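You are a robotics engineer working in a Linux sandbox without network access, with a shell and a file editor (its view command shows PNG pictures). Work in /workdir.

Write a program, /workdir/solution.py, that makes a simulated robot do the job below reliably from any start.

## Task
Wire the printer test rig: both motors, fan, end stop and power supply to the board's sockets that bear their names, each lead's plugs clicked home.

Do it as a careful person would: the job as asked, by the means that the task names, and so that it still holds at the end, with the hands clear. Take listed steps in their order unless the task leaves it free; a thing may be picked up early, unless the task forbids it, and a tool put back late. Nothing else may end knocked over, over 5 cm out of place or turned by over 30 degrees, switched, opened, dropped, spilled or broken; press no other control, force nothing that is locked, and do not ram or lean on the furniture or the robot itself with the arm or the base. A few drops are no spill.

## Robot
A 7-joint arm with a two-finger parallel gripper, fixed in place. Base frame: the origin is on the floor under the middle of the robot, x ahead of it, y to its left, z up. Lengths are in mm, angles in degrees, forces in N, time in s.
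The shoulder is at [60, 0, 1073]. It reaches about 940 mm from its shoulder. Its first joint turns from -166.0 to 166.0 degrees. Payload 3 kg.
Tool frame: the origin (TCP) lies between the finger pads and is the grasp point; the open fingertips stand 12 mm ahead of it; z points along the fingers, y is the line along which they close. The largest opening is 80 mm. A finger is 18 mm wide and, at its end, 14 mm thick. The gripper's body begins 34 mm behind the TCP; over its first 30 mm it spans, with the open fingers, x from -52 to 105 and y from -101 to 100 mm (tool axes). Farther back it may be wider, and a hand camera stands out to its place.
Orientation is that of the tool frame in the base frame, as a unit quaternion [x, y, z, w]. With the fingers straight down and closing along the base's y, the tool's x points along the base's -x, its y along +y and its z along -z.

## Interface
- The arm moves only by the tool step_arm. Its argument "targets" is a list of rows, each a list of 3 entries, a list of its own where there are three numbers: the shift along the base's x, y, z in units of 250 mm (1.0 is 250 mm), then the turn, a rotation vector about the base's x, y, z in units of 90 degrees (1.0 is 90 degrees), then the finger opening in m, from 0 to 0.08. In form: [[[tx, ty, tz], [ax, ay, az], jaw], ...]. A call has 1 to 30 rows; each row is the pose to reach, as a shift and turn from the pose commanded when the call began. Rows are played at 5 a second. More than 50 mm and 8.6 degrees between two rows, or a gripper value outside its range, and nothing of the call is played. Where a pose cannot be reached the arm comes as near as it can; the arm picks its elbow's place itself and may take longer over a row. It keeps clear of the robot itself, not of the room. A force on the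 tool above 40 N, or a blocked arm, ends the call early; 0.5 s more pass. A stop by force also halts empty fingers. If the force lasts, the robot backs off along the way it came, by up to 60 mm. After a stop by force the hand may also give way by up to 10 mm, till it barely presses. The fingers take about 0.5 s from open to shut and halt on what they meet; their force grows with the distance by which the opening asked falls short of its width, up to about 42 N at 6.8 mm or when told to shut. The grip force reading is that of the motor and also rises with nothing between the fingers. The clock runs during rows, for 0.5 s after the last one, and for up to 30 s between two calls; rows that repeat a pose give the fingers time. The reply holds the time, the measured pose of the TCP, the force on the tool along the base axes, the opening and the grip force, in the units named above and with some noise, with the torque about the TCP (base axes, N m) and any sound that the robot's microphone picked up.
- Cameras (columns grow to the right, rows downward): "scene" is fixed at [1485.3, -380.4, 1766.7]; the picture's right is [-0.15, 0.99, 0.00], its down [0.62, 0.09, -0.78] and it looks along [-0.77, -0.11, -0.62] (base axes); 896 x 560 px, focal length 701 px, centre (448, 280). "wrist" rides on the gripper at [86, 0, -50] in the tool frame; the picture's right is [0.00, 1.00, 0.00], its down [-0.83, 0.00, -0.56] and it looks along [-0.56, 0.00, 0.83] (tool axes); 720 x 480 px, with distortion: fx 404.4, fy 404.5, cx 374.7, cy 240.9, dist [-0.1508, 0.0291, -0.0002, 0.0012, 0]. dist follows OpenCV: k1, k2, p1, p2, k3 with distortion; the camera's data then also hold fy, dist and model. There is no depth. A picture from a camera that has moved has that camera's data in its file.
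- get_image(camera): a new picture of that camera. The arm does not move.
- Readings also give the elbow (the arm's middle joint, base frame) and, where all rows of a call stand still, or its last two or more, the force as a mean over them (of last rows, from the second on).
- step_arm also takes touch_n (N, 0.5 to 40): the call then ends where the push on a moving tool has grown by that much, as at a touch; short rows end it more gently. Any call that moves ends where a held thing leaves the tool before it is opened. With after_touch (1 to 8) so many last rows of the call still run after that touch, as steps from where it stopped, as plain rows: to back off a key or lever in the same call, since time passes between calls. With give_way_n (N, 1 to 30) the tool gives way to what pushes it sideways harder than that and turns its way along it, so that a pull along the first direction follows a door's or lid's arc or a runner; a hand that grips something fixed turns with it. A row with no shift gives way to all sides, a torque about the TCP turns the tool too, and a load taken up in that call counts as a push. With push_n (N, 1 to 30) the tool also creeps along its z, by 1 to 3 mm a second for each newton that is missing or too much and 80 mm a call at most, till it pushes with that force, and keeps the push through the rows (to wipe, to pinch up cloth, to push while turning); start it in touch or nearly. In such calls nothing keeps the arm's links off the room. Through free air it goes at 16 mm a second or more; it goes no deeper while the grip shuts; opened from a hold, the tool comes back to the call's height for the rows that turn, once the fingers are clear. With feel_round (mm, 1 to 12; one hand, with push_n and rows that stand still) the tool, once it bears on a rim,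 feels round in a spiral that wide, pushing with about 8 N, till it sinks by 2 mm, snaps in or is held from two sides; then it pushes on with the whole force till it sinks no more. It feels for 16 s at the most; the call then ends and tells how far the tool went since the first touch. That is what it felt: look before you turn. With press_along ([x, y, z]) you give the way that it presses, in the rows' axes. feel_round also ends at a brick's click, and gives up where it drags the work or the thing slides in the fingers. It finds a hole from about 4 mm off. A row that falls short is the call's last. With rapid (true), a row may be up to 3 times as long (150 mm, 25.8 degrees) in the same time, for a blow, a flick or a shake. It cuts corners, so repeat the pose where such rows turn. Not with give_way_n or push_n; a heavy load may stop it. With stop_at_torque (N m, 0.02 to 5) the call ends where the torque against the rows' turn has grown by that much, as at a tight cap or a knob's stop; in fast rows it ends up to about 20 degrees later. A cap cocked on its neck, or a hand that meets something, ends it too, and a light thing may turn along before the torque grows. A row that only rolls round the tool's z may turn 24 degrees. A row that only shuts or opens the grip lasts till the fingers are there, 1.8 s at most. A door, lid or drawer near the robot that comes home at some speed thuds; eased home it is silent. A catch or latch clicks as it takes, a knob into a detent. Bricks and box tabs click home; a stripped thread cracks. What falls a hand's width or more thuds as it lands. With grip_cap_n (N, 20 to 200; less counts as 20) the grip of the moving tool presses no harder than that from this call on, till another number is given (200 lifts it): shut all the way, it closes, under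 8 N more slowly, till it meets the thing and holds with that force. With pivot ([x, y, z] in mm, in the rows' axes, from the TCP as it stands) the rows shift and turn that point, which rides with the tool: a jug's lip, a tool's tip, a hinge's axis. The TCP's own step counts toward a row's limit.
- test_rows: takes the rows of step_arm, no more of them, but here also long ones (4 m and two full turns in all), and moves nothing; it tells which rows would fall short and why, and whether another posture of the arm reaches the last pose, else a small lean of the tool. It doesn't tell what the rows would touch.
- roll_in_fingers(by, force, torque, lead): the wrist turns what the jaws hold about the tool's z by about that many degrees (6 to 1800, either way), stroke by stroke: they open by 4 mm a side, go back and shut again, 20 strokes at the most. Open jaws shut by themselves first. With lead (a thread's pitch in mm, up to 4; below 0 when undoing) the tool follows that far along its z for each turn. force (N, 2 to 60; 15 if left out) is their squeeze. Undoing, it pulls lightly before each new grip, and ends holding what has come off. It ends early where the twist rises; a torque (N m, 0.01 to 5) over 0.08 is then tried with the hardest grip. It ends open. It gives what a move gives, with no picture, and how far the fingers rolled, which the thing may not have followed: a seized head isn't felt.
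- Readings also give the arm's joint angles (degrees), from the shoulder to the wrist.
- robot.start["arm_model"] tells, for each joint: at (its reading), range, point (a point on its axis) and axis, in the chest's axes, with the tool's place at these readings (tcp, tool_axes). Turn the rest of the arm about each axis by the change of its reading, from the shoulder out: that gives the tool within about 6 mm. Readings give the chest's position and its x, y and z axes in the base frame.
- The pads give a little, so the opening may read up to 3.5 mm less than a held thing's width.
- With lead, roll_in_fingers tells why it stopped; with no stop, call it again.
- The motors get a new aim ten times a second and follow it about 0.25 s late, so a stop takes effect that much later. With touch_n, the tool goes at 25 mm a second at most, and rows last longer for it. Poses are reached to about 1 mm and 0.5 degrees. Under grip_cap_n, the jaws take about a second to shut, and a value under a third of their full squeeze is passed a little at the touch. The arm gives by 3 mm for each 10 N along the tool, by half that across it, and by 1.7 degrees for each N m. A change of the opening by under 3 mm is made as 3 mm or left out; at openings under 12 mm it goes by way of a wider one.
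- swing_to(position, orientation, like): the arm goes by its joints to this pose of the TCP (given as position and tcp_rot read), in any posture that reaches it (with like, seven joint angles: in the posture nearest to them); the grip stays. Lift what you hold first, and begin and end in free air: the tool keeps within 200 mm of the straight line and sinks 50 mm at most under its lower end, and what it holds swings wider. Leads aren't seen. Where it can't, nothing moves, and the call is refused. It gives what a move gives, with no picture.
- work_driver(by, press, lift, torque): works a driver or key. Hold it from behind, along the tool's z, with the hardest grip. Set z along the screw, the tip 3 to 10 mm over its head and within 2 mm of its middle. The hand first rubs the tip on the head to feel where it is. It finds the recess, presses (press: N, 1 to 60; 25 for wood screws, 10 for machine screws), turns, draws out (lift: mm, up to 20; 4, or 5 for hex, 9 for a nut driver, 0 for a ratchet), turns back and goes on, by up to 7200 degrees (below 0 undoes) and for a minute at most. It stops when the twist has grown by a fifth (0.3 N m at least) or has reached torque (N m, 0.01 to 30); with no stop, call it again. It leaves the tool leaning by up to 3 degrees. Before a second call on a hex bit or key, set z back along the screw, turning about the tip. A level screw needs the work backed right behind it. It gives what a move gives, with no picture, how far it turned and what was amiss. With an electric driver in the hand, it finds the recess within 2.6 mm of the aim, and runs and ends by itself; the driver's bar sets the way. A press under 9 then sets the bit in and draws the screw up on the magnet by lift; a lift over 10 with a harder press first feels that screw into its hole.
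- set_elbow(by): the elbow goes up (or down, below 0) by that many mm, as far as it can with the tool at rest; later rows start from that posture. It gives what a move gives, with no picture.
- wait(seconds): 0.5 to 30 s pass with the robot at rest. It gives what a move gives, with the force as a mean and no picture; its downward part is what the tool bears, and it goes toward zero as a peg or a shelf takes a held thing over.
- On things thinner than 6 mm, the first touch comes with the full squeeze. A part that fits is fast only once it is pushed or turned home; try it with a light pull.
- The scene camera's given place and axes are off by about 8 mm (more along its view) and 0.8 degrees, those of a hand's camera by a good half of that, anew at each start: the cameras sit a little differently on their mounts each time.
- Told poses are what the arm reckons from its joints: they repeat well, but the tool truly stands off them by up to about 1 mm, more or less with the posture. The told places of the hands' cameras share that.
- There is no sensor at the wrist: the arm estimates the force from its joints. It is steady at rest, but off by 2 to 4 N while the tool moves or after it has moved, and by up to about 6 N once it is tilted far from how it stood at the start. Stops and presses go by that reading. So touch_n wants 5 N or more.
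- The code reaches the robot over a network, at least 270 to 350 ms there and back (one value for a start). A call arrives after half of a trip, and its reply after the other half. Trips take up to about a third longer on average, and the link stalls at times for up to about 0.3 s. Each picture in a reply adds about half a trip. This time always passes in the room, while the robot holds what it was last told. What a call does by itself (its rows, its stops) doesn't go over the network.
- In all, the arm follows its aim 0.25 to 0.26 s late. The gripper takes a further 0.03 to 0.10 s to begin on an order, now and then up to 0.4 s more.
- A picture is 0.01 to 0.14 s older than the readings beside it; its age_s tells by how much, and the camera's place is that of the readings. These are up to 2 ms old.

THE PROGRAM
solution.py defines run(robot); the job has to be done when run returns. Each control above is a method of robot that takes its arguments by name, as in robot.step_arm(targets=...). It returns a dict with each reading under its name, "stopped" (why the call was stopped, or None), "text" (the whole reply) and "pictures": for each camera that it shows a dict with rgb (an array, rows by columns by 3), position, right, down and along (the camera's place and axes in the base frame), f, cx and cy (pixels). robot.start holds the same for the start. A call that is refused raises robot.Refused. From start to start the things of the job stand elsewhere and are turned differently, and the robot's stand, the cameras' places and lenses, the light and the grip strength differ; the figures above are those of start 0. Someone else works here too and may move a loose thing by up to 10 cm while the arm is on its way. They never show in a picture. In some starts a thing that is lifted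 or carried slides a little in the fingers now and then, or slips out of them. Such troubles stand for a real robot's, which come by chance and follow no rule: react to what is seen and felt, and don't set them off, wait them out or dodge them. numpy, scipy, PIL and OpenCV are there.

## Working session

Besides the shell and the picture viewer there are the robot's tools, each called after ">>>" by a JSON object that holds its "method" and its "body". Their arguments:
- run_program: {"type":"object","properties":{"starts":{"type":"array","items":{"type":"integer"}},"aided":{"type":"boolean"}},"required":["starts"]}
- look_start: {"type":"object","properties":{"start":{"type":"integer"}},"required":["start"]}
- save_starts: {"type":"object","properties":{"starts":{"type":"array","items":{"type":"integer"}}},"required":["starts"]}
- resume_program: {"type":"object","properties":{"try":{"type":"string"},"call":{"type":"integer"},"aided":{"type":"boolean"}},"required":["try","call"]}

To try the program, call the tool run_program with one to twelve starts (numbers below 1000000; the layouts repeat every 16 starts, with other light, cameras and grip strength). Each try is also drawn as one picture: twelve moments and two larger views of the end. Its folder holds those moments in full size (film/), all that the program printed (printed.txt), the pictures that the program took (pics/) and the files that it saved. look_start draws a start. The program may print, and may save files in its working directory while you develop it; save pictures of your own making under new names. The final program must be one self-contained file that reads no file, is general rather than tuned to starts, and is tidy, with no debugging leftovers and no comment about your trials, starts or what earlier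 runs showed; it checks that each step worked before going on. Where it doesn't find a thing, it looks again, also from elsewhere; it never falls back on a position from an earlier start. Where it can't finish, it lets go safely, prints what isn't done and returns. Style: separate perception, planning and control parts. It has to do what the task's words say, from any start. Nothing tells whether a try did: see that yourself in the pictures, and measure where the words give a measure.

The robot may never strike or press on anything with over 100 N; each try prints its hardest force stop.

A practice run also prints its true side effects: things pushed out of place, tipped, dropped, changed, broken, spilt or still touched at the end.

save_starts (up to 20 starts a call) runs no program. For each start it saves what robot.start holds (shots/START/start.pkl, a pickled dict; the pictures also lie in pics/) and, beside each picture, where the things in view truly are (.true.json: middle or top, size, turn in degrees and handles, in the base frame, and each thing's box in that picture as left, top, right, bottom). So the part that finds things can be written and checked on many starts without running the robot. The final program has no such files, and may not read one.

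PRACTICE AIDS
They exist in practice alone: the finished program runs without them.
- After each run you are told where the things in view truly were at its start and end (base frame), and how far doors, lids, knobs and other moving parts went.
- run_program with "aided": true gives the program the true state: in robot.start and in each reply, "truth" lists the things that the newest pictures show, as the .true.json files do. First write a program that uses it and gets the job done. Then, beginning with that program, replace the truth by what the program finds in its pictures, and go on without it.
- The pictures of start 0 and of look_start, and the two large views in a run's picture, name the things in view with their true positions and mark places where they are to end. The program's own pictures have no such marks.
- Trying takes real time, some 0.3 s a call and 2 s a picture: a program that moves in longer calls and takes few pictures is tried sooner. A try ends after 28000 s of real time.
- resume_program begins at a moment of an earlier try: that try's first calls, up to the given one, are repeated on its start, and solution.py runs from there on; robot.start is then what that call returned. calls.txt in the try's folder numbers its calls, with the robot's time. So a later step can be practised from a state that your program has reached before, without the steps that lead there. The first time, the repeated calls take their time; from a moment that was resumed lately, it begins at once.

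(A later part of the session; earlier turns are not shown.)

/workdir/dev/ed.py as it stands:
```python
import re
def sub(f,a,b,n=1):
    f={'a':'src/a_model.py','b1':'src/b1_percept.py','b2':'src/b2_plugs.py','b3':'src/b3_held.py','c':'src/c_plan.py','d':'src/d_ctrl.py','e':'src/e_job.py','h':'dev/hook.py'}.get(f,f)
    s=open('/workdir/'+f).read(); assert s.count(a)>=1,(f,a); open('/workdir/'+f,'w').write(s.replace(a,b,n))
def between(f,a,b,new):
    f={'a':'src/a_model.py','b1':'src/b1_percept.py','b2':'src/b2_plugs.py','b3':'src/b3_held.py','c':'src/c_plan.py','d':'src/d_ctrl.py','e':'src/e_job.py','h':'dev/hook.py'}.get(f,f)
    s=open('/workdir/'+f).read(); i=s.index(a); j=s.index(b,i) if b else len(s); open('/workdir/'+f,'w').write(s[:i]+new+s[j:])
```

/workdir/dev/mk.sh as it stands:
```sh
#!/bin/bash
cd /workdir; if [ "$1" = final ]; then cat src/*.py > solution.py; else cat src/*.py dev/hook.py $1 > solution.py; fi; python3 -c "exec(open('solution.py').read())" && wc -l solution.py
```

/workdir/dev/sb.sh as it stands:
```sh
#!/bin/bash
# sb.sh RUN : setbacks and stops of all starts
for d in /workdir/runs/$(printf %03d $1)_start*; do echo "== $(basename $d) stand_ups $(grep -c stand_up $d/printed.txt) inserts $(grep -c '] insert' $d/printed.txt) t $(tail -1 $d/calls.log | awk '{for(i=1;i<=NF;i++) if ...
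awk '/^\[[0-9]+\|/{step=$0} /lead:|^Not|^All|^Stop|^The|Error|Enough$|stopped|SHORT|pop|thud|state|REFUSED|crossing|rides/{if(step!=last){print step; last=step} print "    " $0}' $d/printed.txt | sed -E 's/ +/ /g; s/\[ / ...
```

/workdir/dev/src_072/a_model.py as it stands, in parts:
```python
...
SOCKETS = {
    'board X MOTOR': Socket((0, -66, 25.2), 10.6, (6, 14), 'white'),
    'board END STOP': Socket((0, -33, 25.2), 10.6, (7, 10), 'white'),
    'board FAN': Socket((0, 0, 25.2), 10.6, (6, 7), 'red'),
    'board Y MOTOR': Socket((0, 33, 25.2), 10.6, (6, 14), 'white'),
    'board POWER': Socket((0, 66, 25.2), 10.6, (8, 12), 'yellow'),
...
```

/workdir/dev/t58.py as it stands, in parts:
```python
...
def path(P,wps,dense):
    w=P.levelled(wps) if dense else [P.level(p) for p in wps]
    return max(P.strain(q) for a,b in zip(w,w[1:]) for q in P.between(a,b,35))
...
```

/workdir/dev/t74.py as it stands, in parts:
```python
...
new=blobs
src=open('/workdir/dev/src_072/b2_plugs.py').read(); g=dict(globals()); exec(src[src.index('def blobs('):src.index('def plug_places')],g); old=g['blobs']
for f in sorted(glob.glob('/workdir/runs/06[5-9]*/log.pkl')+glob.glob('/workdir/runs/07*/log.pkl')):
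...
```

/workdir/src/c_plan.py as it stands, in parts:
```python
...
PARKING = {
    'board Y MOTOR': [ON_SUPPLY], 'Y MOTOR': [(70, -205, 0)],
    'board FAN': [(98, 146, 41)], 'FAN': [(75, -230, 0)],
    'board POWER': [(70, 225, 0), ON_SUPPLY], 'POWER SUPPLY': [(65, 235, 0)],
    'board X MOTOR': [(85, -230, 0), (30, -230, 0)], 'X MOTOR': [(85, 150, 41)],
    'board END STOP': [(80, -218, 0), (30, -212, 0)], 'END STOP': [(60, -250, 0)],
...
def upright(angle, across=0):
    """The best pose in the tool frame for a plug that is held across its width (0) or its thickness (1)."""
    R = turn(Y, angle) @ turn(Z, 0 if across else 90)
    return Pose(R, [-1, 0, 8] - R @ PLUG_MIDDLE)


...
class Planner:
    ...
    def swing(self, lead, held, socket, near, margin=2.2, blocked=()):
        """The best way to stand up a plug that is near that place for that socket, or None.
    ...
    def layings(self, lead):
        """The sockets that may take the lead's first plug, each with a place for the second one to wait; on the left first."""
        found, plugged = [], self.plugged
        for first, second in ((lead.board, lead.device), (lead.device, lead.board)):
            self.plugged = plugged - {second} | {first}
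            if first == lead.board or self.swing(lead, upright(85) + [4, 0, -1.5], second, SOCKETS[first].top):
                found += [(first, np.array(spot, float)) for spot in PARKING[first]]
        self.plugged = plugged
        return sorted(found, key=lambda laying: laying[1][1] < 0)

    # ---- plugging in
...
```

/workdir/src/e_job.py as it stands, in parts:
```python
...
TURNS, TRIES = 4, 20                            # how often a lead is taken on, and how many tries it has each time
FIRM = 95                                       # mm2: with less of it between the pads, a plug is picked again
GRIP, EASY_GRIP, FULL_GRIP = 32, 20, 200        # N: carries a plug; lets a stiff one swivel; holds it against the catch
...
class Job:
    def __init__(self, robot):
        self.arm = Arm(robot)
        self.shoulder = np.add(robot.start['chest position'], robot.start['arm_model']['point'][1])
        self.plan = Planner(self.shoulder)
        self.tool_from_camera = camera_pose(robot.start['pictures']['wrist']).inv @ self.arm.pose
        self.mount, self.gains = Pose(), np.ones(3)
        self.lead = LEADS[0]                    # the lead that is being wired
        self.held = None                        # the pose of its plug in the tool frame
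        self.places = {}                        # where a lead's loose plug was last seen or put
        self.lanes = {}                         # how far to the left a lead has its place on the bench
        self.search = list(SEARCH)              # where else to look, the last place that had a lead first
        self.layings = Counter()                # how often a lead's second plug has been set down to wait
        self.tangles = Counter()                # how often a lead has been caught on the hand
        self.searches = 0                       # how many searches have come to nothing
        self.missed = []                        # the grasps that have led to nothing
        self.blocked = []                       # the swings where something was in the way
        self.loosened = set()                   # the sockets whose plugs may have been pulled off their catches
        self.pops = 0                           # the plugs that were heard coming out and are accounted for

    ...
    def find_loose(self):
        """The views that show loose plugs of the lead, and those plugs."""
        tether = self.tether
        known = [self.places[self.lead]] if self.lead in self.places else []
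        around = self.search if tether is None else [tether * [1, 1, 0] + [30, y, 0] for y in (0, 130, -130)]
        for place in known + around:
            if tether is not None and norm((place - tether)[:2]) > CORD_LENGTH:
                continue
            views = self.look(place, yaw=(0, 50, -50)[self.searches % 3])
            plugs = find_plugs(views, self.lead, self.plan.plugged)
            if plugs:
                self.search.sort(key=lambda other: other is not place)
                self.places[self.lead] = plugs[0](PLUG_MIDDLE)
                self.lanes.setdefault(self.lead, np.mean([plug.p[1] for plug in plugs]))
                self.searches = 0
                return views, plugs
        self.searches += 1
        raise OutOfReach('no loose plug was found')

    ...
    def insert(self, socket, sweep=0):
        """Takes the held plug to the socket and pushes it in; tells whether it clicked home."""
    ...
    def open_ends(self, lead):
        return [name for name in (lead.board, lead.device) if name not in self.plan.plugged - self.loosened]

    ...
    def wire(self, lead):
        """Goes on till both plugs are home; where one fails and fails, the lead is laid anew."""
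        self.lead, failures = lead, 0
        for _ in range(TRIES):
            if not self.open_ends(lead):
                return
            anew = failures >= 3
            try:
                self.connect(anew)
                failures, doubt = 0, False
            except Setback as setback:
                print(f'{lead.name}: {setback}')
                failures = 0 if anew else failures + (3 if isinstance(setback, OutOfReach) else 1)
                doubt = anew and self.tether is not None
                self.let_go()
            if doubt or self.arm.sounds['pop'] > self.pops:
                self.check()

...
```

```bash
cd /workdir; cat > /tmp/p.py <<'EOF'
import sys; sys.path.insert(0,'/workdir/dev')
from ed import *
sub('c','''            if first == lead.board or self.swing(lead, upright(85) + [4, 0, -1.5], second, SOCKETS[first].top):
                found += [(first, np.array(spot, float)) for spot in PARKING[first]]
        self.plugged = plugged
        return sorted(found, key=lambda laying: laying[1][1] < 0)
''','''            if self.swing(lead, upright(85) + [4, 0, -1.5], second, SOCKETS[first].top):
                found.append(first)
        self.plugged = plugged
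        layings = [(first, np.array(spot, float)) for first in found or (lead.board, lead.device) for spot in PARKING[first]]
        return sorted(layings, key=lambda laying: laying[1][1] < 0)
''')
sub('e','''        self.searches = 0                       # how many searches have come to nothing
''','''        self.searches = Counter()               # how many searches for a lead in a row have come to nothing
''')
sub('e','[self.searches % 3]','[self.searches[self.lead] % 3]')
sub('e','                self.searches = 0\n','                self.searches[self.lead] = 0\n')
sub('e','        self.searches += 1\n','        self.searches[self.lead] += 1\n')
sub('e','''            if not self.open_ends(lead):
                return
            anew''','''            if not self.open_ends(lead) or self.searches[lead] >= SEARCHES:
                return
            anew''')
sub('e','''FIRM = 95 ''','''SEARCHES = 6                                    # after so many vain searches in a row a lead counts as lost
FIRM = 95 ''')
EOF
python3 /tmp/p.py; dev/mk.sh
```

```text
2184 solution.py
```

>>> {"method": "run_program", "body": {"starts": [430,431,432,433,434,435,436,437,438,439,440,441], "aided": true}}

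```text
start 430: the program ran to its end; ended at 1504 s after 749 calls; force stops 0; side effects: none; picture: runs/076_start430/film.png
truly, at the start (base frame, mm): green motor lead middle [780.0, 416.0, 883.0]; green plug middle [710.0, 448.0, 885.0], turned -96.0 degrees; green plug middle [705.0, 400.0, 885.0], turned -96.0 degrees; red fan lead middle [815.0, 330.0, 883.0]; red plug middle [743.0, 357.0, 885.0], turned -92.0 degrees; red plug middle [742.0, 309.0, 885.0], turned -92.0 degrees; yellow power lead middle [750.0, -186.0, 883.0]; yellow plug middle [680.0, -153.0, 885.0], turned -97.0 degrees; yellow plug middle [674.0, -201.0, 885.0], turned -97.0 degrees; white switch lead middle [885.0, -230.0, 883.0]; white plug middle [814.0, -205.0, 885.0], turned -90.0 degrees; white plug middle [810.0, -252.0, 885.0], turned -92.0 degrees; blue motor lead middle [770.0, -316.0, 883.0]; blue plug middle [697.0, -339.0, 885.0], turned -54.0 degrees; blue plug middle [725.0, -378.0, 885.0], turned -54.0 degrees
truly, at the end (base frame, mm): green motor lead middle [783.0, 101.0, 951.0]; green plug middle [795.0, 57.0, 950.0], turned -90.0 degrees; green plug middle [713.0, 127.0, 915.0], turned -91.0 degrees; red fan lead middle [764.0, 59.0, 949.0]; red plug middle [776.0, -9.0, 914.0], turned -90.0 degrees; red plug middle [714.0, 95.0, 915.0], turned -91.0 degrees; yellow power lead middle [706.0, 188.0, 970.0]; yellow plug middle [713.0, 161.0, 915.0], turned -91.0 degrees; yellow plug middle [733.0, 228.0, 940.0], turned 90.0 degrees; white switch lead middle [720.0, 16.0, 933.0]; white plug middle [713.0, 62.0, 915.0], turned -90.0 degrees; white plug middle [712.0, -34.0, 914.0], turned 91.0 degrees; blue motor lead middle [751.0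, 89.0, 938.0]; blue plug middle [796.0, 137.0, 950.0], turned -90.0 degrees; blue plug middle [713.0, 27.0, 915.0], turned -90.0 degrees; frame corner screw middle [920.0, -28.0, 902.0], turned to 0.0 degrees (shut 0.0, open 1440.0)
truly, parts that move: frame corner screw turns from 0 (shut) to 1440 (open) degrees: 0 at the start, 0 to 0 on the way, 0 at the end
                                                                                                                                                                                                                                                                                                                                                                                                                                                                                                                                                                                                                                                                                                                                                                                                                                                                                                                                                                                                                                                                                                                                                                                                                                                                                                                                                                                                                                                                                                                                                                                                                                                                                                                                                                                                                                                                                                                                                                                                                                                                                                               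                                                                                                                                                                                                                                                                                                                                                                                                                                                                                   .

start 431: the program ran to its end; ended at 1593 s after 804 calls; force stops 1, the hardest at 40 N; side effects: none; picture: runs/076_start431/film.png
truly, at the start (base frame, mm): green motor lead middle [731.0, 334.0, 883.0]; green plug middle [654.0, 337.0, 885.0], turned -75.0 degrees; green plug middle [667.0, 291.0, 885.0], turned -75.0 degrees; red fan lead middle [649.0, 212.0, 883.0]; red plug middle [600.0, 271.0, 885.0], turned -122.0 degrees; red plug middle [575.0, 231.0, 885.0], turned -122.0 degrees; yellow power lead middle [677.0, -259.0, 883.0]; yellow plug middle [601.0, -246.0, 885.0], turned -82.0 degrees; yellow plug middle [608.0, -293.0, 885.0], turned -82.0 degrees; white switch lead middle [752.0, -376.0, 883.0]; white plug middle [689.0, -333.0, 885.0], turned -106.0 degrees; white plug middle [675.0, -379.0, 885.0], turned -106.0 degrees; blue motor lead middle [686.0, -502.0, 883.0]; blue plug middle [626.0, -455.0, 885.0], turned -110.0 degrees; blue plug middle [609.0, -500.0, 885.0], turned -110.0 degrees
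truly, at the end (base frame, mm): green motor lead middle [684.0, 2.0, 951.0]; green plug middle [696.0, -43.0, 950.0], turned -89.0 degrees; green plug middle [613.0, 27.0, 915.0], turned -90.0 degrees; red fan lead middle [644.0, -40.0, 944.0]; red plug middle [614.0, -5.0, 916.0], turned -90.0 degrees; red plug middle [676.0, -109.0, 914.0], turned -90.0 degrees; yellow power lead middle [607.0, 88.0, 976.0]; yellow plug middle [614.0, 61.0, 915.0], turned -90.0 degrees; yellow plug middle [632.0, 128.0, 940.0], turned 90.0 degrees; white switch lead middle [634.0, -74.0, 940.0]; white plug middle [613.0, -37.0, 916.0], turned -89.0 degrees; white plug middle [612.0, -134.0, 914.0], turned 90.0 degrees; blue motor lead middle [663.0, -23.0, 964.0]; blue plug middle [696.0, 37.0, 950.0], turned -91.0 degrees; blue plug middle [613.0, -70.0, 915.0], turned 91.0 degrees; frame corner screw middle [820.0, -128.0, 902.0], turned to 0.0 degrees (shut 0.0, open 1440.0)
truly, parts that move: frame corner screw turns from 0 (shut) to 1440 (open) degrees: 0 at the start, 0 to 0 on the way, 0 at the end
                                                                                                                                                                                                                                                                                                                                                                                                                                                                                                                                                                                                                                                                                                                                                                                                                                                                                                                                                                                                                                                                                                                                                                                                                                                                                                                                   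                                                                                                                                                                                                                                                                                                                                                                                                                                                                                                                                                                                                                                                                                                                                                                                                                                                                                                                                                                                                                                                                                                                                                                                                                                                               .

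start 432: the program ran to its end; ended at 1835 s after 942 calls; force stops 0; side effects: none; picture: runs/076_start432/film.png
truly, at the start (base frame, mm): green motor lead middle [735.0, -179.0, 884.0]; green plug middle [744.0, -102.0, 885.0], turned -169.0 degrees; green plug middle [697.0, -113.0, 885.0], turned -169.0 degrees; red fan lead middle [728.0, -249.0, 883.0]; red plug middle [679.0, -190.0, 886.0], turned -121.0 degrees; red plug middle [655.0, -231.0, 885.0], turned -124.0 degrees; yellow power lead middle [422.0, -678.0, 883.0]; yellow plug middle [401.0, -604.0, 885.0], turned -146.0 degrees; yellow plug middle [361.0, -631.0, 885.0], turned -146.0 degrees; white switch lead middle [317.0, -638.0, 883.0]; white plug middle [259.0, -582.0, 885.0], turned -106.0 degrees; white plug middle [246.0, -628.0, 885.0], turned -106.0 degrees; blue motor lead middle [208.0, -751.0, 883.0]; blue plug middle [192.0, -676.0, 885.0], turned -150.0 degrees; blue plug middle [151.0, -700.0, 885.0], turned -150.0 degrees
truly, at the end (base frame, mm): green motor lead middle [536.0, -418.0, 952.0]; green plug middle [524.0, -343.0, 915.0], turned -135.0 degrees; green plug middle [533.0, -452.0, 950.0], turned 45.0 degrees; red fan lead middle [490.0, -431.0, 935.0]; red plug middle [501.0, -366.0, 915.0], turned -137.0 degrees; red plug middle [472.0, -483.0, 915.0], turned 44.0 degrees; yellow power lead middle [564.0, -291.0, 973.0]; yellow plug middle [547.0, -320.0, 915.0], turned -135.0 degrees; yellow plug middle [608.0, -286.0, 940.0], turned 45.0 degrees; white switch lead middle [458.0, -455.0, 967.0]; white plug middle [477.0, -389.0, 915.0], turned -135.0 degrees; white plug middle [410.0, -457.0, 914.0], turned -135.0 degrees;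 blue motor lead middle [525.0, -408.0, 956.0]; blue plug middle [589.0, -395.0, 950.0], turned -136.0 degrees; blue plug middle [453.0, -414.0, 915.0], turned 44.0 degrees; frame corner screw middle [560.0, -600.0, 902.0], turned to 0.0 degrees (shut 0.0, open 1440.0)
truly, parts that move: frame corner screw turns from 0 (shut) to 1440 (open) degrees: 0 at the start, 0 to 0 on the way, 0 at the end
                                                                                                                                                                                                                                                                                                                                                                                                                                                                                                                                                                                                                                                                                                                                                                                                                                                                                                                                                                                                                                                                                                                                                                                                                                                                                                                                                                                                                                                                                                                                                                                                                                                                                                                                                                                                                                                                                                                                                                                                                                                                           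                                                                                                                                                                                                                                                                                                                                                                                                                                                                                                                       .

start 433: the program ran to its end; ended at 1050 s after 560 calls; force stops 0; side effects: none; picture: runs/076_start433/film.png
truly, at the start (base frame, mm): green motor lead middle [880.0, 287.0, 883.0]; green plug middle [817.0, 332.0, 885.0], turned -108.0 degrees; green plug middle [803.0, 286.0, 885.0], turned -108.0 degrees; red fan lead middle [808.0, 249.0, 883.0]; red plug middle [737.0, 283.0, 885.0], turned -93.0 degrees; red plug middle [734.0, 235.0, 885.0], turned -93.0 degrees; yellow power lead middle [745.0, -272.0, 883.0]; yellow plug middle [690.0, -255.0, 885.0], turned -116.0 degrees; yellow plug middle [669.0, -298.0, 885.0], turned -116.0 degrees; white switch lead middle [845.0, -304.0, 883.0]; white plug middle [770.0, -289.0, 885.0], turned -84.0 degrees; white plug middle [775.0, -336.0, 885.0], turned -84.0 degrees; blue motor lead middle [745.0, -406.0, 883.0]; blue plug middle [669.0, -415.0, 885.0], turned -65.0 degrees; blue plug middle [689.0, -459.0, 885.0], turned -65.0 degrees
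truly, at the end (base frame, mm): green motor lead middle [784.0, -5.0, 946.0]; green plug middle [797.0, -43.0, 950.0], turned -90.0 degrees; green plug middle [714.0, 28.0, 915.0], turned -90.0 degrees; red fan lead middle [768.0, -45.0, 951.0]; red plug middle [776.0, -109.0, 914.0], turned -90.0 degrees; red plug middle [713.0, -5.0, 915.0], turned -91.0 degrees; yellow power lead middle [733.0, 130.0, 949.0]; yellow plug middle [713.0, 61.0, 915.0], turned -90.0 degrees; yellow plug middle [732.0, 128.0, 940.0], turned -90.0 degrees; white switch lead middle [747.0, -96.0, 970.0]; white plug middle [714.0, -38.0, 915.0], turned -90.0 degrees; white plug middle [713.0, -133.0, 914.0], turned -90.0 degrees; blue motor lead middle [764.0, -20.0, 953.0]; blue plug middle [796.0, 37.0, 950.0], turned -90.0 degrees; blue plug middle [713.0, -72.0, 915.0], turned 89.0 degrees; frame corner screw middle [920.0, -128.0, 902.0], turned to 0.0 degrees (shut 0.0, open 1440.0)
truly, parts that move: frame corner screw turns from 0 (shut) to 1440 (open) degrees: 0 at the start, 0 to 0 on the way, 0 at the end
                                                                                                                                                                                                                                                                                                                                                                                                                                                                                                                                                                                                                                                                                                                                                                                                                                                                                                                                                                                                                                                                                                                                                                                                                                                                                                                               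                                                                                                                                                                                                                                                                                                                                                                                                                                                                                                                                                                                                                                                                                                                                                                                                                                                                                                                                                                                                                                                                                                                                                                                                                                                                   .

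start 434: the program ran to its end; ended at 1149 s after 590 calls; force stops 0; side effects: none; picture: runs/076_start434/film.png
truly, at the start (base frame, mm): green motor lead middle [703.0, 289.0, 883.0]; green plug middle [645.0, 339.0, 885.0], turned -113.0 degrees; green plug middle [626.0, 295.0, 885.0], turned -113.0 degrees; red fan lead middle [780.0, 237.0, 883.0]; red plug middle [714.0, 276.0, 886.0], turned -103.0 degrees; red plug middle [704.0, 229.0, 885.0], turned -102.0 degrees; yellow power lead middle [755.0, -280.0, 884.0]; yellow plug middle [686.0, -241.0, 885.0], turned -104.0 degrees; yellow plug middle [681.0, -293.0, 886.0], turned -101.0 degrees; white switch lead middle [718.0, -339.0, 883.0]; white plug middle [641.0, -335.0, 885.0], turned -76.0 degrees; white plug middle [653.0, -381.0, 885.0], turned -76.0 degrees; blue motor lead middle [729.0, -425.0, 883.0]; blue plug middle [652.0, -421.0, 885.0], turned -75.0 degrees; blue plug middle [665.0, -467.0, 885.0], turned -75.0 degrees; wire brush middle [840.0, 240.0, 900.0], turned -87.0 degrees
truly, at the end (base frame, mm): green motor lead middle [682.0, -11.0, 944.0]; green plug middle [696.0, -43.0, 950.0], turned -90.0 degrees; green plug middle [613.0, 28.0, 915.0], turned -91.0 degrees; red fan lead middle [665.0, -49.0, 960.0]; red plug middle [676.0, -109.0, 914.0], turned -90.0 degrees; red plug middle [613.0, -4.0, 915.0], turned -91.0 degrees; yellow power lead middle [604.0, 93.0, 971.0]; yellow plug middle [614.0, 61.0, 915.0], turned -90.0 degrees; yellow plug middle [632.0, 128.0, 940.0], turned 90.0 degrees; white switch lead middle [636.0, -74.0, 938.0]; white plug middle [613.0, -38.0, 915.0], turned -90.0 degrees; white plug middle [612.0, -134.0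, 914.0], turned 90.0 degrees; blue motor lead middle [665.0, -24.0, 962.0]; blue plug middle [696.0, 37.0, 950.0], turned -91.0 degrees; blue plug middle [613.0, -71.0, 915.0], turned 92.0 degrees; frame corner screw middle [820.0, -128.0, 902.0], turned to 0.0 degrees (shut 0.0, open 1440.0)
truly, parts that move: frame corner screw turns from 0 (shut) to 1440 (open) degrees: 0 at the start, 0 to 0 on the way, 0 at the end
                                                                                                                                                                                                                                                                                                                                                                                                                                                                                                                                                                                                                                                                                                                                                                                                                                                                                                                                                                                                                                                                                                                                                                                                                                                                                                                                                                                                                                                                                                                                                                                                                                                                                                                                                                                                                                                                                                                                                                                                                                                  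                                                                                                                                                                                                                                                                                                                                                                                                                                                                                                                                                .

start 435: the program ran to its end; ended at 1173 s after 614 calls; force stops 0; side effects: none; picture: runs/076_start435/film.png
truly, at the start (base frame, mm): green motor lead middle [831.0, 220.0, 883.0]; green plug middle [758.0, 245.0, 885.0], turned -91.0 degrees; green plug middle [757.0, 197.0, 885.0], turned -91.0 degrees; red fan lead middle [721.0, 156.0, 883.0]; red plug middle [646.0, 174.0, 885.0], turned -85.0 degrees; red plug middle [650.0, 126.0, 885.0], turned -85.0 degrees; yellow power lead middle [747.0, -349.0, 883.0]; yellow plug middle [675.0, -318.0, 885.0], turned -97.0 degrees; yellow plug middle [673.0, -366.0, 885.0], turned -96.0 degrees; white switch lead middle [805.0, -394.0, 884.0]; white plug middle [728.0, -386.0, 886.0], turned -78.0 degrees; white plug middle [738.0, -434.0, 885.0], turned -76.0 degrees; blue motor lead middle [689.0, -555.0, 883.0]; blue plug middle [616.0, -533.0, 885.0], turned -89.0 degrees; blue plug middle [617.0, -581.0, 885.0], turned -89.0 degrees
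truly, at the end (base frame, mm): green motor lead middle [717.0, -122.0, 952.0]; green plug middle [746.0, -143.0, 950.0], turned -90.0 degrees; green plug middle [664.0, -73.0, 915.0], turned 90.0 degrees; red fan lead middle [715.0, -143.0, 957.0]; red plug middle [725.0, -209.0, 914.0], turned -90.0 degrees; red plug middle [663.0, -105.0, 915.0], turned -90.0 degrees; yellow power lead middle [655.0, -6.0, 974.0]; yellow plug middle [663.0, -39.0, 915.0], turned -90.0 degrees; yellow plug middle [682.0, 28.0, 940.0], turned 90.0 degrees; white switch lead middle [679.0, -193.0, 978.0]; white plug middle [663.0, -138.0, 915.0], turned -90.0 degrees; white plug middle [662.0, -233.0, 914.0], turned 90.0 degrees; blue motor lead middle [715.0, -126.0, 961.0]; blue plug middle [746.0, -63.0, 950.0], turned -90.0 degrees; blue plug middle [663.0, -172.0, 915.0], turned 91.0 degrees; frame corner screw middle [870.0, -228.0, 902.0], turned to 0.0 degrees (shut 0.0, open 1440.0)
truly, parts that move: frame corner screw turns from 0 (shut) to 1440 (open) degrees: 0 at the start, 0 to 0 on the way, 0 at the end
                                                                                                                                                                                                                                                                                                                                                                                                                                                                                                                                                                                                                                                                                                                                                                                                                                                                                                                                                                                                                                                                                                                                                                                                                                                                                                                       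                                                                                                                                                                                                                                                                                                                                                                                                                                                                                                                                                                                                                                                                                                                                                                                                                                                                                                                                                                                                                                                                                                                                                                                                                                                                           .

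start 436: the program ran to its end; ended at 1241 s after 653 calls; force stops 0; side effects: none; picture: runs/076_start436/film.png
truly, at the start (base frame, mm): green motor lead middle [614.0, 295.0, 883.0]; green plug middle [559.0, 349.0, 885.0], turned -117.0 degrees; green plug middle [538.0, 307.0, 885.0], turned -117.0 degrees; red fan lead middle [613.0, 216.0, 883.0]; red plug middle [547.0, 255.0, 885.0], turned -103.0 degrees; red plug middle [536.0, 208.0, 885.0], turned -103.0 degrees; yellow power lead middle [556.0, -276.0, 883.0]; yellow plug middle [481.0, -259.0, 885.0], turned -85.0 degrees; yellow plug middle [485.0, -306.0, 885.0], turned -85.0 degrees; white switch lead middle [629.0, -308.0, 883.0]; white plug middle [553.0, -319.0, 885.0], turned -64.0 degrees; white plug middle [573.0, -362.0, 885.0], turned -64.0 degrees; blue motor lead middle [630.0, -462.0, 883.0]; blue plug middle [570.0, -415.0, 885.0], turned -110.0 degrees; blue plug middle [553.0, -460.0, 885.0], turned -110.0 degrees; frame corner screw middle [720.0, -128.0, 902.0], turned to 0.0 degrees (shut 0.0, open 1440.0)
truly, at the end (base frame, mm): green motor lead middle [582.0, -9.0, 945.0]; green plug middle [596.0, -43.0, 950.0], turned -90.0 degrees; green plug middle [513.0, 28.0, 915.0], turned -90.0 degrees; red fan lead middle [568.0, -43.0, 954.0]; red plug middle [576.0, -109.0, 914.0], turned -89.0 degrees; red plug middle [514.0, -5.0, 915.0], turned -91.0 degrees; yellow power lead middle [503.0, 95.0, 972.0]; yellow plug middle [512.0, 61.0, 916.0], turned -90.0 degrees; yellow plug middle [533.0, 128.0, 940.0], turned 90.0 degrees; white switch lead middle [550.0, -97.0, 956.0]; white plug middle [513.0, -38.0, 915.0], turned -90.0 degrees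; white plug middle [512.0, -133.0, 914.0], turned -90.0 degrees; blue motor lead middle [567.0, -21.0, 955.0]; blue plug middle [596.0, 37.0, 950.0], turned -90.0 degrees; blue plug middle [513.0, -72.0, 915.0], turned 90.0 degrees; frame corner screw middle [720.0, -128.0, 902.0], turned to 0.0 degrees (shut 0.0, open 1440.0)
truly, parts that move: frame corner screw turns from 0 (shut) to 1440 (open) degrees: 0 at the start, 0 to 0 on the way, 0 at the end
                                                                                                                                                                                                                                                                                                                                                                                                                                                                                                                                                                                                                                                                                                                                                                                                                                                                                                                                                                                                                                                                                                                                                                                                                                                                                                                                                                                                                                                                                                                                                                                                                                                                                                                                                                                                                                                                                                                                                                                                               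                                                                                                                                                                                                                                                                                                                                                                                                                                                                                                                                                                                   .

start 437: the program ran to its end; ended at 1649 s after 852 calls; force stops 0; side effects: none; picture: runs/076_start437/film.png
truly, at the start (base frame, mm): green motor lead middle [585.0, 229.0, 883.0]; green plug middle [513.0, 255.0, 885.0], turned -92.0 degrees; green plug middle [511.0, 207.0, 885.0], turned -92.0 degrees; red fan lead middle [559.0, 139.0, 883.0]; red plug middle [489.0, 170.0, 885.0], turned -95.0 degrees; red plug middle [484.0, 122.0, 885.0], turned -95.0 degrees; yellow power lead middle [543.0, -319.0, 883.0]; yellow plug middle [468.0, -337.0, 885.0], turned -58.0 degrees; yellow plug middle [494.0, -378.0, 885.0], turned -58.0 degrees; white switch lead middle [655.0, -448.0, 883.0]; white plug middle [604.0, -391.0, 885.0], turned -120.0 degrees; white plug middle [580.0, -432.0, 885.0], turned -120.0 degrees; blue motor lead middle [698.0, -512.0, 883.0]; blue plug middle [621.0, -525.0, 885.0], turned -64.0 degrees; blue plug middle [642.0, -560.0, 885.0], turned -68.0 degrees; glass wash jar middle [740.0, -80.0, 925.0], turned -90.0 degrees
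truly, at the end (base frame, mm): green motor lead middle [582.0, -108.0, 945.0]; green plug middle [596.0, -143.0, 950.0], turned -90.0 degrees; green plug middle [513.0, -73.0, 915.0], turned -90.0 degrees; red fan lead middle [566.0, -144.0, 948.0]; red plug middle [576.0, -209.0, 914.0], turned -90.0 degrees; red plug middle [513.0, -105.0, 915.0], turned -91.0 degrees; yellow power lead middle [506.0, -11.0, 972.0]; yellow plug middle [514.0, -39.0, 915.0], turned -90.0 degrees; yellow plug middle [532.0, 28.0, 940.0], turned 90.0 degrees; white switch lead middle [531.0, -185.0, 981.0]; white plug middle [513.0, -138.0, 915.0], turned -90.0 degrees; white plug middle [512.0, -234.0, 914.0], turned -90.0 degrees; blue motor lead middle [571.0, -117.0, 951.0]; blue plug middle [514.0, -172.0, 915.0], turned 91.0 degrees; blue plug middle [596.0, -63.0, 950.0], turned -91.0 degrees; frame corner screw middle [720.0, -228.0, 902.0], turned to 0.0 degrees (shut 0.0, open 1440.0)
truly, parts that move: frame corner screw turns from 0 (shut) to 1440 (open) degrees: 0 at the start, 0 to 0 on the way, 0 at the end; spares case latch slides from 0 (shut) to 26 (open) mm: 0 at the start, 0 to 0 on the way, 0 at the end; filament dryer dial turns from 0 (shut) to 180 (open) degrees: 0 at the start, 0 to 0 on the way, 0 at the end
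                                                                                                                                                                                                                                                                                                                                                                                                                                                                                                                                                                                                                                                                                                                                                                                                                                                                                                                                                                                                                                                                                                                                                                                                                                                                                                                                                                                                                                                                                                                                                                                                                                                                                                                                                                                                                                                                                                                                                                                                                                                                                                                                                                                                                                                                                                                                                                                                                                                                                                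                                                                                                  .

start 438: the program ran to its end; ended at 1008 s after 530 calls; force stops 0; side effects: none; picture: runs/076_start438/film.png
truly, at the start (base frame, mm): green motor lead middle [641.0, 248.0, 883.0]; green plug middle [568.0, 272.0, 885.0], turned -90.0 degrees; green plug middle [568.0, 224.0, 885.0], turned -90.0 degrees; red fan lead middle [795.0, 140.0, 882.0]; red plug middle [727.0, 163.0, 885.0], turned -86.0 degrees; red plug middle [731.0, 115.0, 885.0], turned -86.0 degrees; yellow power lead middle [789.0, -379.0, 883.0]; yellow plug middle [733.0, -326.0, 885.0], turned -115.0 degrees; yellow plug middle [712.0, -370.0, 885.0], turned -115.0 degrees; white switch lead middle [679.0, -442.0, 883.0]; white plug middle [604.0, -427.0, 885.0], turned -83.0 degrees; white plug middle [609.0, -475.0, 885.0], turned -84.0 degrees; blue motor lead middle [753.0, -484.0, 883.0]; blue plug middle [676.0, -488.0, 885.0], turned -68.0 degrees; blue plug middle [694.0, -533.0, 885.0], turned -69.0 degrees
truly, at the end (base frame, mm): green motor lead middle [682.0, -109.0, 944.0]; green plug middle [696.0, -143.0, 950.0], turned -90.0 degrees; green plug middle [614.0, -72.0, 915.0], turned -90.0 degrees; red fan lead middle [672.0, -160.0, 948.0]; red plug middle [676.0, -209.0, 914.0], turned -90.0 degrees; red plug middle [613.0, -104.0, 915.0], turned -91.0 degrees; yellow power lead middle [604.0, -4.0, 976.0]; yellow plug middle [613.0, -39.0, 915.0], turned -90.0 degrees; yellow plug middle [632.0, 28.0, 940.0], turned 90.0 degrees; white switch lead middle [636.0, -176.0, 940.0]; white plug middle [613.0, -138.0, 915.0], turned -90.0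 degrees; white plug middle [612.0, -233.0, 914.0], turned 90.0 degrees; blue motor lead middle [666.0, -122.0, 958.0]; blue plug middle [696.0, -63.0, 950.0], turned -90.0 degrees; blue plug middle [613.0, -170.0, 915.0], turned 90.0 degrees; frame corner screw middle [820.0, -228.0, 902.0], turned to 0.0 degrees (shut 0.0, open 1440.0)
truly, parts that move: frame corner screw turns from 0 (shut) to 1440 (open) degrees: 0 at the start, 0 to 0 on the way, 0 at the end
                                                                                                                                                                                                                                                                                                                                                                                                                                                                                                                                                                                                                                                                                                                                                                                                                                                                                                                                                                                                                                                                                                                                                                                                                                                                                                                                                                                                                                                                                                                                                                                                                                                                                                                                                                                                                                                                                                                                                                                                     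                                                                                                                                                                                                                                                                                                                                                                                                                                                                                                                                                                                             .

start 439: the program ran to its end; ended at 1092 s after 578 calls; force stops 0; side effects: none; picture: runs/076_start439/film.png
truly, at the start (base frame, mm): green motor lead middle [779.0, 258.0, 883.0]; green plug middle [723.0, 311.0, 885.0], turned -116.0 degrees; green plug middle [702.0, 268.0, 885.0], turned -116.0 degrees; red fan lead middle [654.0, 221.0, 883.0]; red plug middle [583.0, 251.0, 885.0], turned -95.0 degrees; red plug middle [580.0, 203.0, 885.0], turned -95.0 degrees; yellow power lead middle [749.0, -300.0, 883.0]; yellow plug middle [673.0, -292.0, 885.0], turned -78.0 degrees; yellow plug middle [683.0, -339.0, 885.0], turned -78.0 degrees; white switch lead middle [660.0, -448.0, 883.0]; white plug middle [597.0, -405.0, 885.0], turned -108.0 degrees; white plug middle [584.0, -450.0, 885.0], turned -105.0 degrees; blue motor lead middle [686.0, -512.0, 883.0]; blue plug middle [612.0, -509.0, 885.0], turned -74.0 degrees; blue plug middle [619.0, -548.0, 885.0], turned -78.0 degrees
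truly, at the end (base frame, mm): green motor lead middle [682.0, -58.0, 945.0]; green plug middle [696.0, -93.0, 950.0], turned -90.0 degrees; green plug middle [613.0, -22.0, 915.0], turned -90.0 degrees; red fan lead middle [667.0, -94.0, 956.0]; red plug middle [677.0, -159.0, 914.0], turned -90.0 degrees; red plug middle [613.0, -55.0, 915.0], turned -91.0 degrees; yellow power lead middle [606.0, 44.0, 975.0]; yellow plug middle [613.0, 11.0, 915.0], turned -90.0 degrees; yellow plug middle [633.0, 78.0, 940.0], turned 90.0 degrees; white switch lead middle [639.0, -122.0, 935.0]; white plug middle [614.0, -88.0, 915.0], turned -90.0 degrees; white plug middle [612.0, -182.0, 914.0], turned 90.0 degrees; blue motor lead middle [663.0, -72.0, 960.0]; blue plug middle [696.0, -13.0, 950.0], turned -91.0 degrees; blue plug middle [613.0, -121.0, 915.0], turned 90.0 degrees; frame corner screw middle [820.0, -178.0, 902.0], turned to 0.0 degrees (shut 0.0, open 1440.0)
truly, parts that move: frame corner screw turns from 0 (shut) to 1440 (open) degrees: 0 at the start, 0 to 0 on the way, 0 at the end
                                                                                                                                                                                                                                                                                                                                                                                                                                                                                                                                                                                                                                                                                                                                                                                                                                                                                                                                                                                                                                                                                                                                                                                                                                                                                                                             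                                                                                                                                                                                                                                                                                                                                                                                                                                                                                                                                                                                                                                                                                                                                                                                                                                                                                                                                                                                                                                                                                                                                                                                                                                                                     .

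start 440: the program ran to its end; ended at 2003 s after 1019 calls; force stops 0; side effects: none; picture: runs/076_start440/film.png
truly, at the start (base frame, mm): green motor lead middle [737.0, 262.0, 883.0]; green plug middle [664.0, 238.0, 885.0], turned -54.0 degrees; green plug middle [692.0, 199.0, 885.0], turned -54.0 degrees; red fan lead middle [653.0, 131.0, 883.0]; red plug middle [587.0, 169.0, 885.0], turned -102.0 degrees; red plug middle [577.0, 123.0, 885.0], turned -102.0 degrees; yellow power lead middle [637.0, -337.0, 883.0]; yellow plug middle [562.0, -318.0, 885.0], turned -87.0 degrees; yellow plug middle [565.0, -366.0, 885.0], turned -87.0 degrees; white switch lead middle [591.0, -422.0, 883.0]; white plug middle [515.0, -415.0, 885.0], turned -77.0 degrees; white plug middle [526.0, -462.0, 885.0], turned -77.0 degrees; blue motor lead middle [639.0, -550.0, 883.0]; blue plug middle [571.0, -515.0, 885.0], turned -99.0 degrees; blue plug middle [563.0, -563.0, 885.0], turned -99.0 degrees; frame corner screw middle [770.0, -228.0, 902.0], turned to 0.0 degrees (shut 0.0, open 1440.0)
truly, at the end (base frame, mm): green motor lead middle [606.0, -112.0, 952.0]; green plug middle [563.0, -73.0, 915.0], turned -91.0 degrees; green plug middle [646.0, -143.0, 950.0], turned -91.0 degrees; red fan lead middle [616.0, -141.0, 955.0]; red plug middle [626.0, -209.0, 914.0], turned -90.0 degrees; red plug middle [563.0, -105.0, 915.0], turned -90.0 degrees; yellow power lead middle [576.0, 33.0, 945.0]; yellow plug middle [563.0, -39.0, 915.0], turned -90.0 degrees; yellow plug middle [582.0, 28.0, 940.0], turned -90.0 degrees; white switch lead middle [605.0, -193.0, 958.0]; white plug middle [563.0, -138.0, 915.0], turned -90.0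 degrees; white plug middle [564.0, -233.0, 915.0], turned -90.0 degrees; blue motor lead middle [615.0, -125.0, 959.0]; blue plug middle [646.0, -63.0, 950.0], turned -90.0 degrees; blue plug middle [563.0, -172.0, 915.0], turned 90.0 degrees; frame corner screw middle [770.0, -228.0, 902.0], turned to 0.0 degrees (shut 0.0, open 1440.0)
truly, parts that move: frame corner screw turns from 0 (shut) to 1440 (open) degrees: 0 at the start, 0 to 0 on the way, 0 at the end
                                                                                                                                                                                                                                                                                                                                                                                                                                                                                                                                                                                                                                                                                                                                                                                                                                                                                                                                                                                                                                                                                                                                                                                                                                                                                                                                                                                                                                                                                                                                                                                                                                                                                                                                                                                                                                                                                                                                                                                                    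                                                                                                                                                                                                                                                                                                                                                                                                                                                                                                                                                                                              .

start 441: the program ran to its end; ended at 1019 s after 550 calls; force stops 0; side effects: none; picture: runs/076_start441/film.png
truly, at the start (base frame, mm): green motor lead middle [709.0, 219.0, 883.0]; green plug middle [633.0, 229.0, 885.0], turned -80.0 degrees; green plug middle [642.0, 182.0, 885.0], turned -80.0 degrees; red fan lead middle [626.0, 108.0, 883.0]; red plug middle [570.0, 160.0, 885.0], turned -115.0 degrees; red plug middle [550.0, 116.0, 885.0], turned -115.0 degrees; yellow power lead middle [602.0, -334.0, 883.0]; yellow plug middle [526.0, -332.0, 885.0], turned -74.0 degrees; yellow plug middle [539.0, -378.0, 885.0], turned -74.0 degrees; white switch lead middle [696.0, -405.0, 883.0]; white plug middle [620.0, -392.0, 885.0], turned -82.0 degrees; white plug middle [627.0, -440.0, 885.0], turned -82.0 degrees; blue motor lead middle [725.0, -536.0, 883.0]; blue plug middle [659.0, -498.0, 885.0], turned -102.0 degrees; blue plug middle [649.0, -545.0, 885.0], turned -102.0 degrees; glass wash jar middle [790.0, -80.0, 925.0], turned -90.0 degrees
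truly, at the end (base frame, mm): green motor lead middle [630.0, -97.0, 953.0]; green plug middle [646.0, -143.0, 950.0], turned -89.0 degrees; green plug middle [563.0, -72.0, 915.0], turned -90.0 degrees; red fan lead middle [616.0, -143.0, 958.0]; red plug middle [626.0, -209.0, 914.0], turned -90.0 degrees; red plug middle [563.0, -105.0, 915.0], turned -91.0 degrees; yellow power lead middle [565.0, -16.0, 978.0]; yellow plug middle [562.0, -39.0, 915.0], turned -90.0 degrees; yellow plug middle [583.0, 28.0, 940.0], turned 90.0 degrees; white switch lead middle [580.0, -192.0, 980.0]; white plug middle [563.0, -138.0, 915.0], turned -90.0 degrees; white plug middle [563.0, -233.0, 914.0], turned 90.0 degrees; blue motor lead middle [615.0, -126.0, 961.0]; blue plug middle [646.0, -63.0, 950.0], turned -91.0 degrees; blue plug middle [563.0, -172.0, 915.0], turned 90.0 degrees; frame corner screw middle [770.0, -228.0, 902.0], turned to 0.0 degrees (shut 0.0, open 1440.0)
truly, parts that move: frame corner screw turns from 0 (shut) to 1440 (open) degrees: 0 at the start, 0 to 0 on the way, 0 at the end
                                                                                                                                                                                                                                                                                                                                                                                                                                                                                                                                                                                                                                                                                                                                                                                                                                                                                                                                                                                                                                                                                                                                                                                                                                                                                                                      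                                                                                                                                                                                                                                                                                                                                                                                                                                                                                                                                                                                                                                                                                                                                                                                                                                                                                                                                                                                                                                                                                                                                                                                                                                                                            .
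```

```bash
cd /workdir; cp -r src dev/src_076; dev/sb.sh 76 40
```

```text
== 076_start430 stand_ups 17 inserts 14 t 1503.1
[181|358] stand_up blue board X MOTOR
 [185] [63.6 -74.8 51.6] F [-1.3 -0.8 -0.1] w 10.3 32.0 STOP3 the force on the tool cha
[215|435] stand_up blue board X MOTOR
 X motor lead: the plug can not be stood up as it is held
[238|487] insert blue board X MOTOR
 X motor lead: the plug has slid back between the pads
[561|1144] stand_up white END STOP
 end stop lead: the plug can not be stood up as it is held
[569|1162] pick white END STOP
 end stop lead: the plug has slid in the fingers
[604|1238] stand_up white END STOP
 [607] [-1.1 -109.5 46.5] F [-1.8 -1.3 1.5] w 10.3 29.6 STOP4 the force on the tool cha
[741|1494] check yellow 
 All ten plugs have clicked home.
== 076_start431 stand_ups 14 inserts 14 t 1592.2
[247|473] insert red board FAN
 [249] [-6.8 -0.2 63.] F [0.7 -0. 1.4] w 0.0 20.7 STOP1 the held thing left the t
 fan lead: the plug is not in the hand
[298|575] pick red board FAN
 [310] [15.5 -267.4 21.] F [-0.8 0.6 1.2] w 32.8 0.0 STOP6 the force on the tool cha
 [314] [15.3 -267.8 21.9] F [-2.1 1.2 1.5] w 14.8 26.5 STOP7 the force on the tool cha
 fan lead: the plug has slid in the fingers
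[322|623] pick red board FAN
 fan lead: the fingers did not close squarely on the plug
[337|652] pick red board FAN
 [347] [12.1 -270.4 23.3] F [-1. 0.8 -0.8] w 32.5 0.1 STOP5 the force on the tool cha
 fan lead: something is in the way of the fingers
[351|683] unplug red FAN
 [356] [59.8 -104. 66.6] F [0.1 0.1 -2.7] w 15.4 26.0 pop
[385|758] pick red FAN
 fan lead: no plug can be gripped where it lies
[395|784] unplug red board FAN
 [400] [-4.6 -0.3 66.9] F [0.8 0.9 -1.1] w 15.4 25.7 pop
[422|842] pick red board FAN
 [432] [22.8 -242. 15.9] F [-0.6 0.3 3.2] w 29.0 0.0 STOP7 the force on the tool cha
 [436] [22.4 -241.6 15.9] F [-0.1 -0.2 1.3] w 15.4 26.0 STOP7 the force on the tool cha
 fan lead: the plug has slid in the fingers
[444|887] pick red board FAN
 [459] [30.4 -241.8 16.9] F [-1.4 0.8 2.1] w 15.1 25.8 STOP6 the force on the tool cha
 fan lead: the plug has slid in the fingers
[467|930] pick red board FAN
 [483] [30.5 -242.9 17.1] F [-0.4 -0.1 2.6] w 15.1 26.0 STOP6 the force on the tool cha
 fan lead: the plug has slid in the fingers
[491|978] unplug red FAN
 [497] [60.8 -103.3 66.] F [-0.4 1.2 0.8] w 15.4 25.9 pop
[501|1010] insert red board FAN
 [516] [-4.1 0.3 44.4] F [-2.6 0.5 1.9] w 15.4 26.2 STOP5 the force on the tool pas
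[796|1584] check yellow 
 All ten plugs have clicked home.
== 076_start432 stand_ups 14 inserts 16 t 1834.8
[14|25] pick green board Y MOTOR
 crossing 85 [38.4 262.8 2.5]
 crossing 169 [51. 259.6 2.5]
[324|616] insert red FAN
 fan lead: the plug did not click home
[358|683] pick red FAN
 fan lead: the plug has slid in the fingers
[381|729] pick red FAN
 fan lead: the plug has slid in the fingers
[404|777] unplug red board FAN
 [409] [-3.6 -0.3 67.1] F [-0.4 -0.6 -0.4] w 15.3 25.0 pop
 fan lead: its other plug does not hang free
[443|868] stand_up red FAN
 fan lead: the plug can not be stood up as it is held
[456|891] pick red FAN
 fan lead: its other plug does not hang free
[540|1069] pick red board FAN
 fan lead: the fingers did not close squarely on the plug
[555|1101] pick red board FAN
 fan lead: the fingers did not close squarely on the plug
[582|1157] pick red board FAN
 fan lead: no loose plug was found
[610|1219] unplug red FAN
 [615] [59.4 -105. 66.3] F [-1.2 0.2 -0.9] w 15.6 24.5 pop
[638|1275] pick red FAN
 fan lead: no plug can be gripped where it lies
[648|1294] unplug red board FAN
 [653] [-3.9 -0.6 66.9] F [-1.7 0.4 -1.7] w 15.3 25.1 pop
[934|1827] check yellow 
 All ten plugs have clicked home.
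== 076_start433 stand_ups 13 inserts 10 t 1049.7
[552|1042] check yellow 
 All ten plugs have clicked home.
== 076_start434 stand_ups 11 inserts 11 t 1148.3
[10|16] pick green board Y MOTOR
 crossing 110 [130.7 270.8 2.5]
 crossing 125 [134.3 277.3 2.5]
[290|560] pick red FAN
 fan lead: the fingers did not close squarely on the plug
[582|1140] check yellow 
 state Y MOTOR hidden
 All ten plugs have clicked home.
== 076_start435 stand_ups 12 inserts 11 t 1171.8
[39|74] stand_up green board Y MOTOR
 Y motor lead: the plug can not be stood up as it is held
[103|200] pick green Y MOTOR
 Y motor lead: no plug can be gripped where it lies
[113|217] unplug green board Y MOTOR
 [118] [-3.2 33.4 67.6] F [-0.8 0.4 0.2] w 15.2 32.9 pop
[606|1164] check yellow 
 All ten plugs have clicked home.
== 076_start436 stand_ups 14 inserts 12 t 1240.1
[326|609] pick yellow board POWER
 [346] [-27.6 -252.5 14.8] F [-0.2 -0.8 1.6] w 15.3 26.5 STOP6 the force on the tool cha
 power lead: the plug has slid in the fingers
[462|870] insert white END STOP
 [463] [-0.8 -115.4 104.8] F [0.4 0.1 -0.1] w 0.0 32.9 STOP3 the held thing left the t
 end stop lead: STOP3 the held thing left the t
[467|879] pick white END STOP
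 end stop lead: no plug can be gripped where it lies
[477|908] unplug white board END STOP
 [482] [-2.7 -33.1 67.5] F [-1.1 0.1 0.1] w 15.4 26.2 pop
[645|1232] check yellow 
 All ten plugs have clicked home.
== 076_start437 stand_ups 18 inserts 14 t 1648.0
[161|306] pick blue board X MOTOR
 X motor lead: the plug has slid in the fingers
[207|383] insert blue board X MOTOR
 X motor lead: the plug can not go in as it is held
[216|404] pick blue board X MOTOR
 X motor lead: the fingers did not close squarely on the plug
[233|441] unplug blue X MOTOR
 [238] [80. 41.6 103.6] F [0.7 0.2 -0.7] w 15.4 30.9 pop
 X motor lead: its other plug does not hang free
[242|464] put_down blue 
 [247] [-10.9 -422.8 32.2] F [-0.5 0.3 0.6] w 15.4 30.9 STOP6 the force on the tool cha
 #51 rides [array([0.1, -425.5, 14.7]), array([-24.1, -427.9, 6.8])]
 #52 rides [array([0.1, -425.5, 14.7]), array([-24.1, -427.9, 6.8])]
 #53 rides [array([0.1, -425.5, 14.7]), array([-24.1, -427.9, 6.8])]
[283|549] stand_up blue board X MOTOR
 X motor lead: its other plug does not hang free
[368|722] pick blue X MOTOR
 X motor lead: the plug has moved
[383|760] pick blue X MOTOR
 X motor lead: the plug has slid in the fingers
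[665|1300] insert white END STOP
 end stop lead: the plug can not go in as it is held
[685|1343] stand_up white END STOP
 [688] [-0.7 -99.9 34.4] F [-0.7 -0.3 3.1] w 10.3 27.5 STOP4 the force on the tool cha
[842|1633] check yellow 
 All ten plugs have clicked home.
== 076_start438 stand_ups 11 inserts 10 t 1007.8
[522|1000] check yellow 
 All ten plugs have clicked home.
== 076_start439 stand_ups 13 inserts 11 t 1091.5
[440|850] stand_up white END STOP
 [443] [-1.3 -100.9 34.7] F [0.6 -2.6 -0.3] w 10.1 29.5 STOP4 the force on the tool cha
[570|1084] check yellow 
 state Y MOTOR hidden
 All ten plugs have clicked home.
== 076_start440 stand_ups 22 inserts 20 t 2001.9
[64|115] insert green board Y MOTOR
 Y motor lead: the plug can not go in as it is held
[159|298] insert green board Y MOTOR
 [167] [-0.5 50.3 57.2] F [1.3 -1.8 -1.1] w 0.0 25.4 STOP6 the held thing left the t
 Y motor lead: STOP6 the held thing left the t
[171|326] pick green board Y MOTOR
 Y motor lead: no loose plug was found
[199|368] unplug green Y MOTOR
 [204] [80.7 -37.9 102.4] F [0.8 -0.2 -1.2] w 15.4 31.7 pop
 Y motor lead: its other plug does not hang free
[276|522] pick green Y MOTOR
 [289] [44.2 130.8 57.2] F [0.5 -0.8 0.7] w 31.9 0.1 STOP7 the force on the tool cha
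[306|583] stand_up green Y MOTOR
 Y motor lead: the plug can not be stood up as it is held
[315|606] pick green Y MOTOR
 Y motor lead: the fingers did not close squarely on the plug
[330|637] pick green Y MOTOR
 Y motor lead: no loose plug was found
[358|697] unplug green board Y MOTOR
 [363] [-3.5 34. 66.7] F [0.9 -0.1 -1.9] w 15.4 32.3 pop
[920|1790] stand_up yellow POWER SUPPLY
 power lead: the plug can not be stood up as it is held
[921|1793] put_down yellow 
 [923] [20.5 112.3 194.3] F [0.8 -1. -0.4] w 15.4 32.4 SHORT 
 power lead: while putting it down, a pose is out of reach
 [924] [19.9 112.2 67.8] F [-0. -1. 1.3] w 15.4 31.5 STOP14 the force on the tool cha
[928|1812] pick yellow POWER SUPPLY
 power lead: no plug can be gripped where it lies
[940|1861] unplug yellow board POWER
 [945] [-2.7 66.2 67.8] F [2.3 0.4 -1.3] w 15.4 32.2 pop
[1011|1994] check yellow 
 All ten plugs have clicked home.
== 076_start441 stand_ups 11 inserts 10 t 1018.4
[542|1011] check yellow 
 All ten plugs have clicked home.
```

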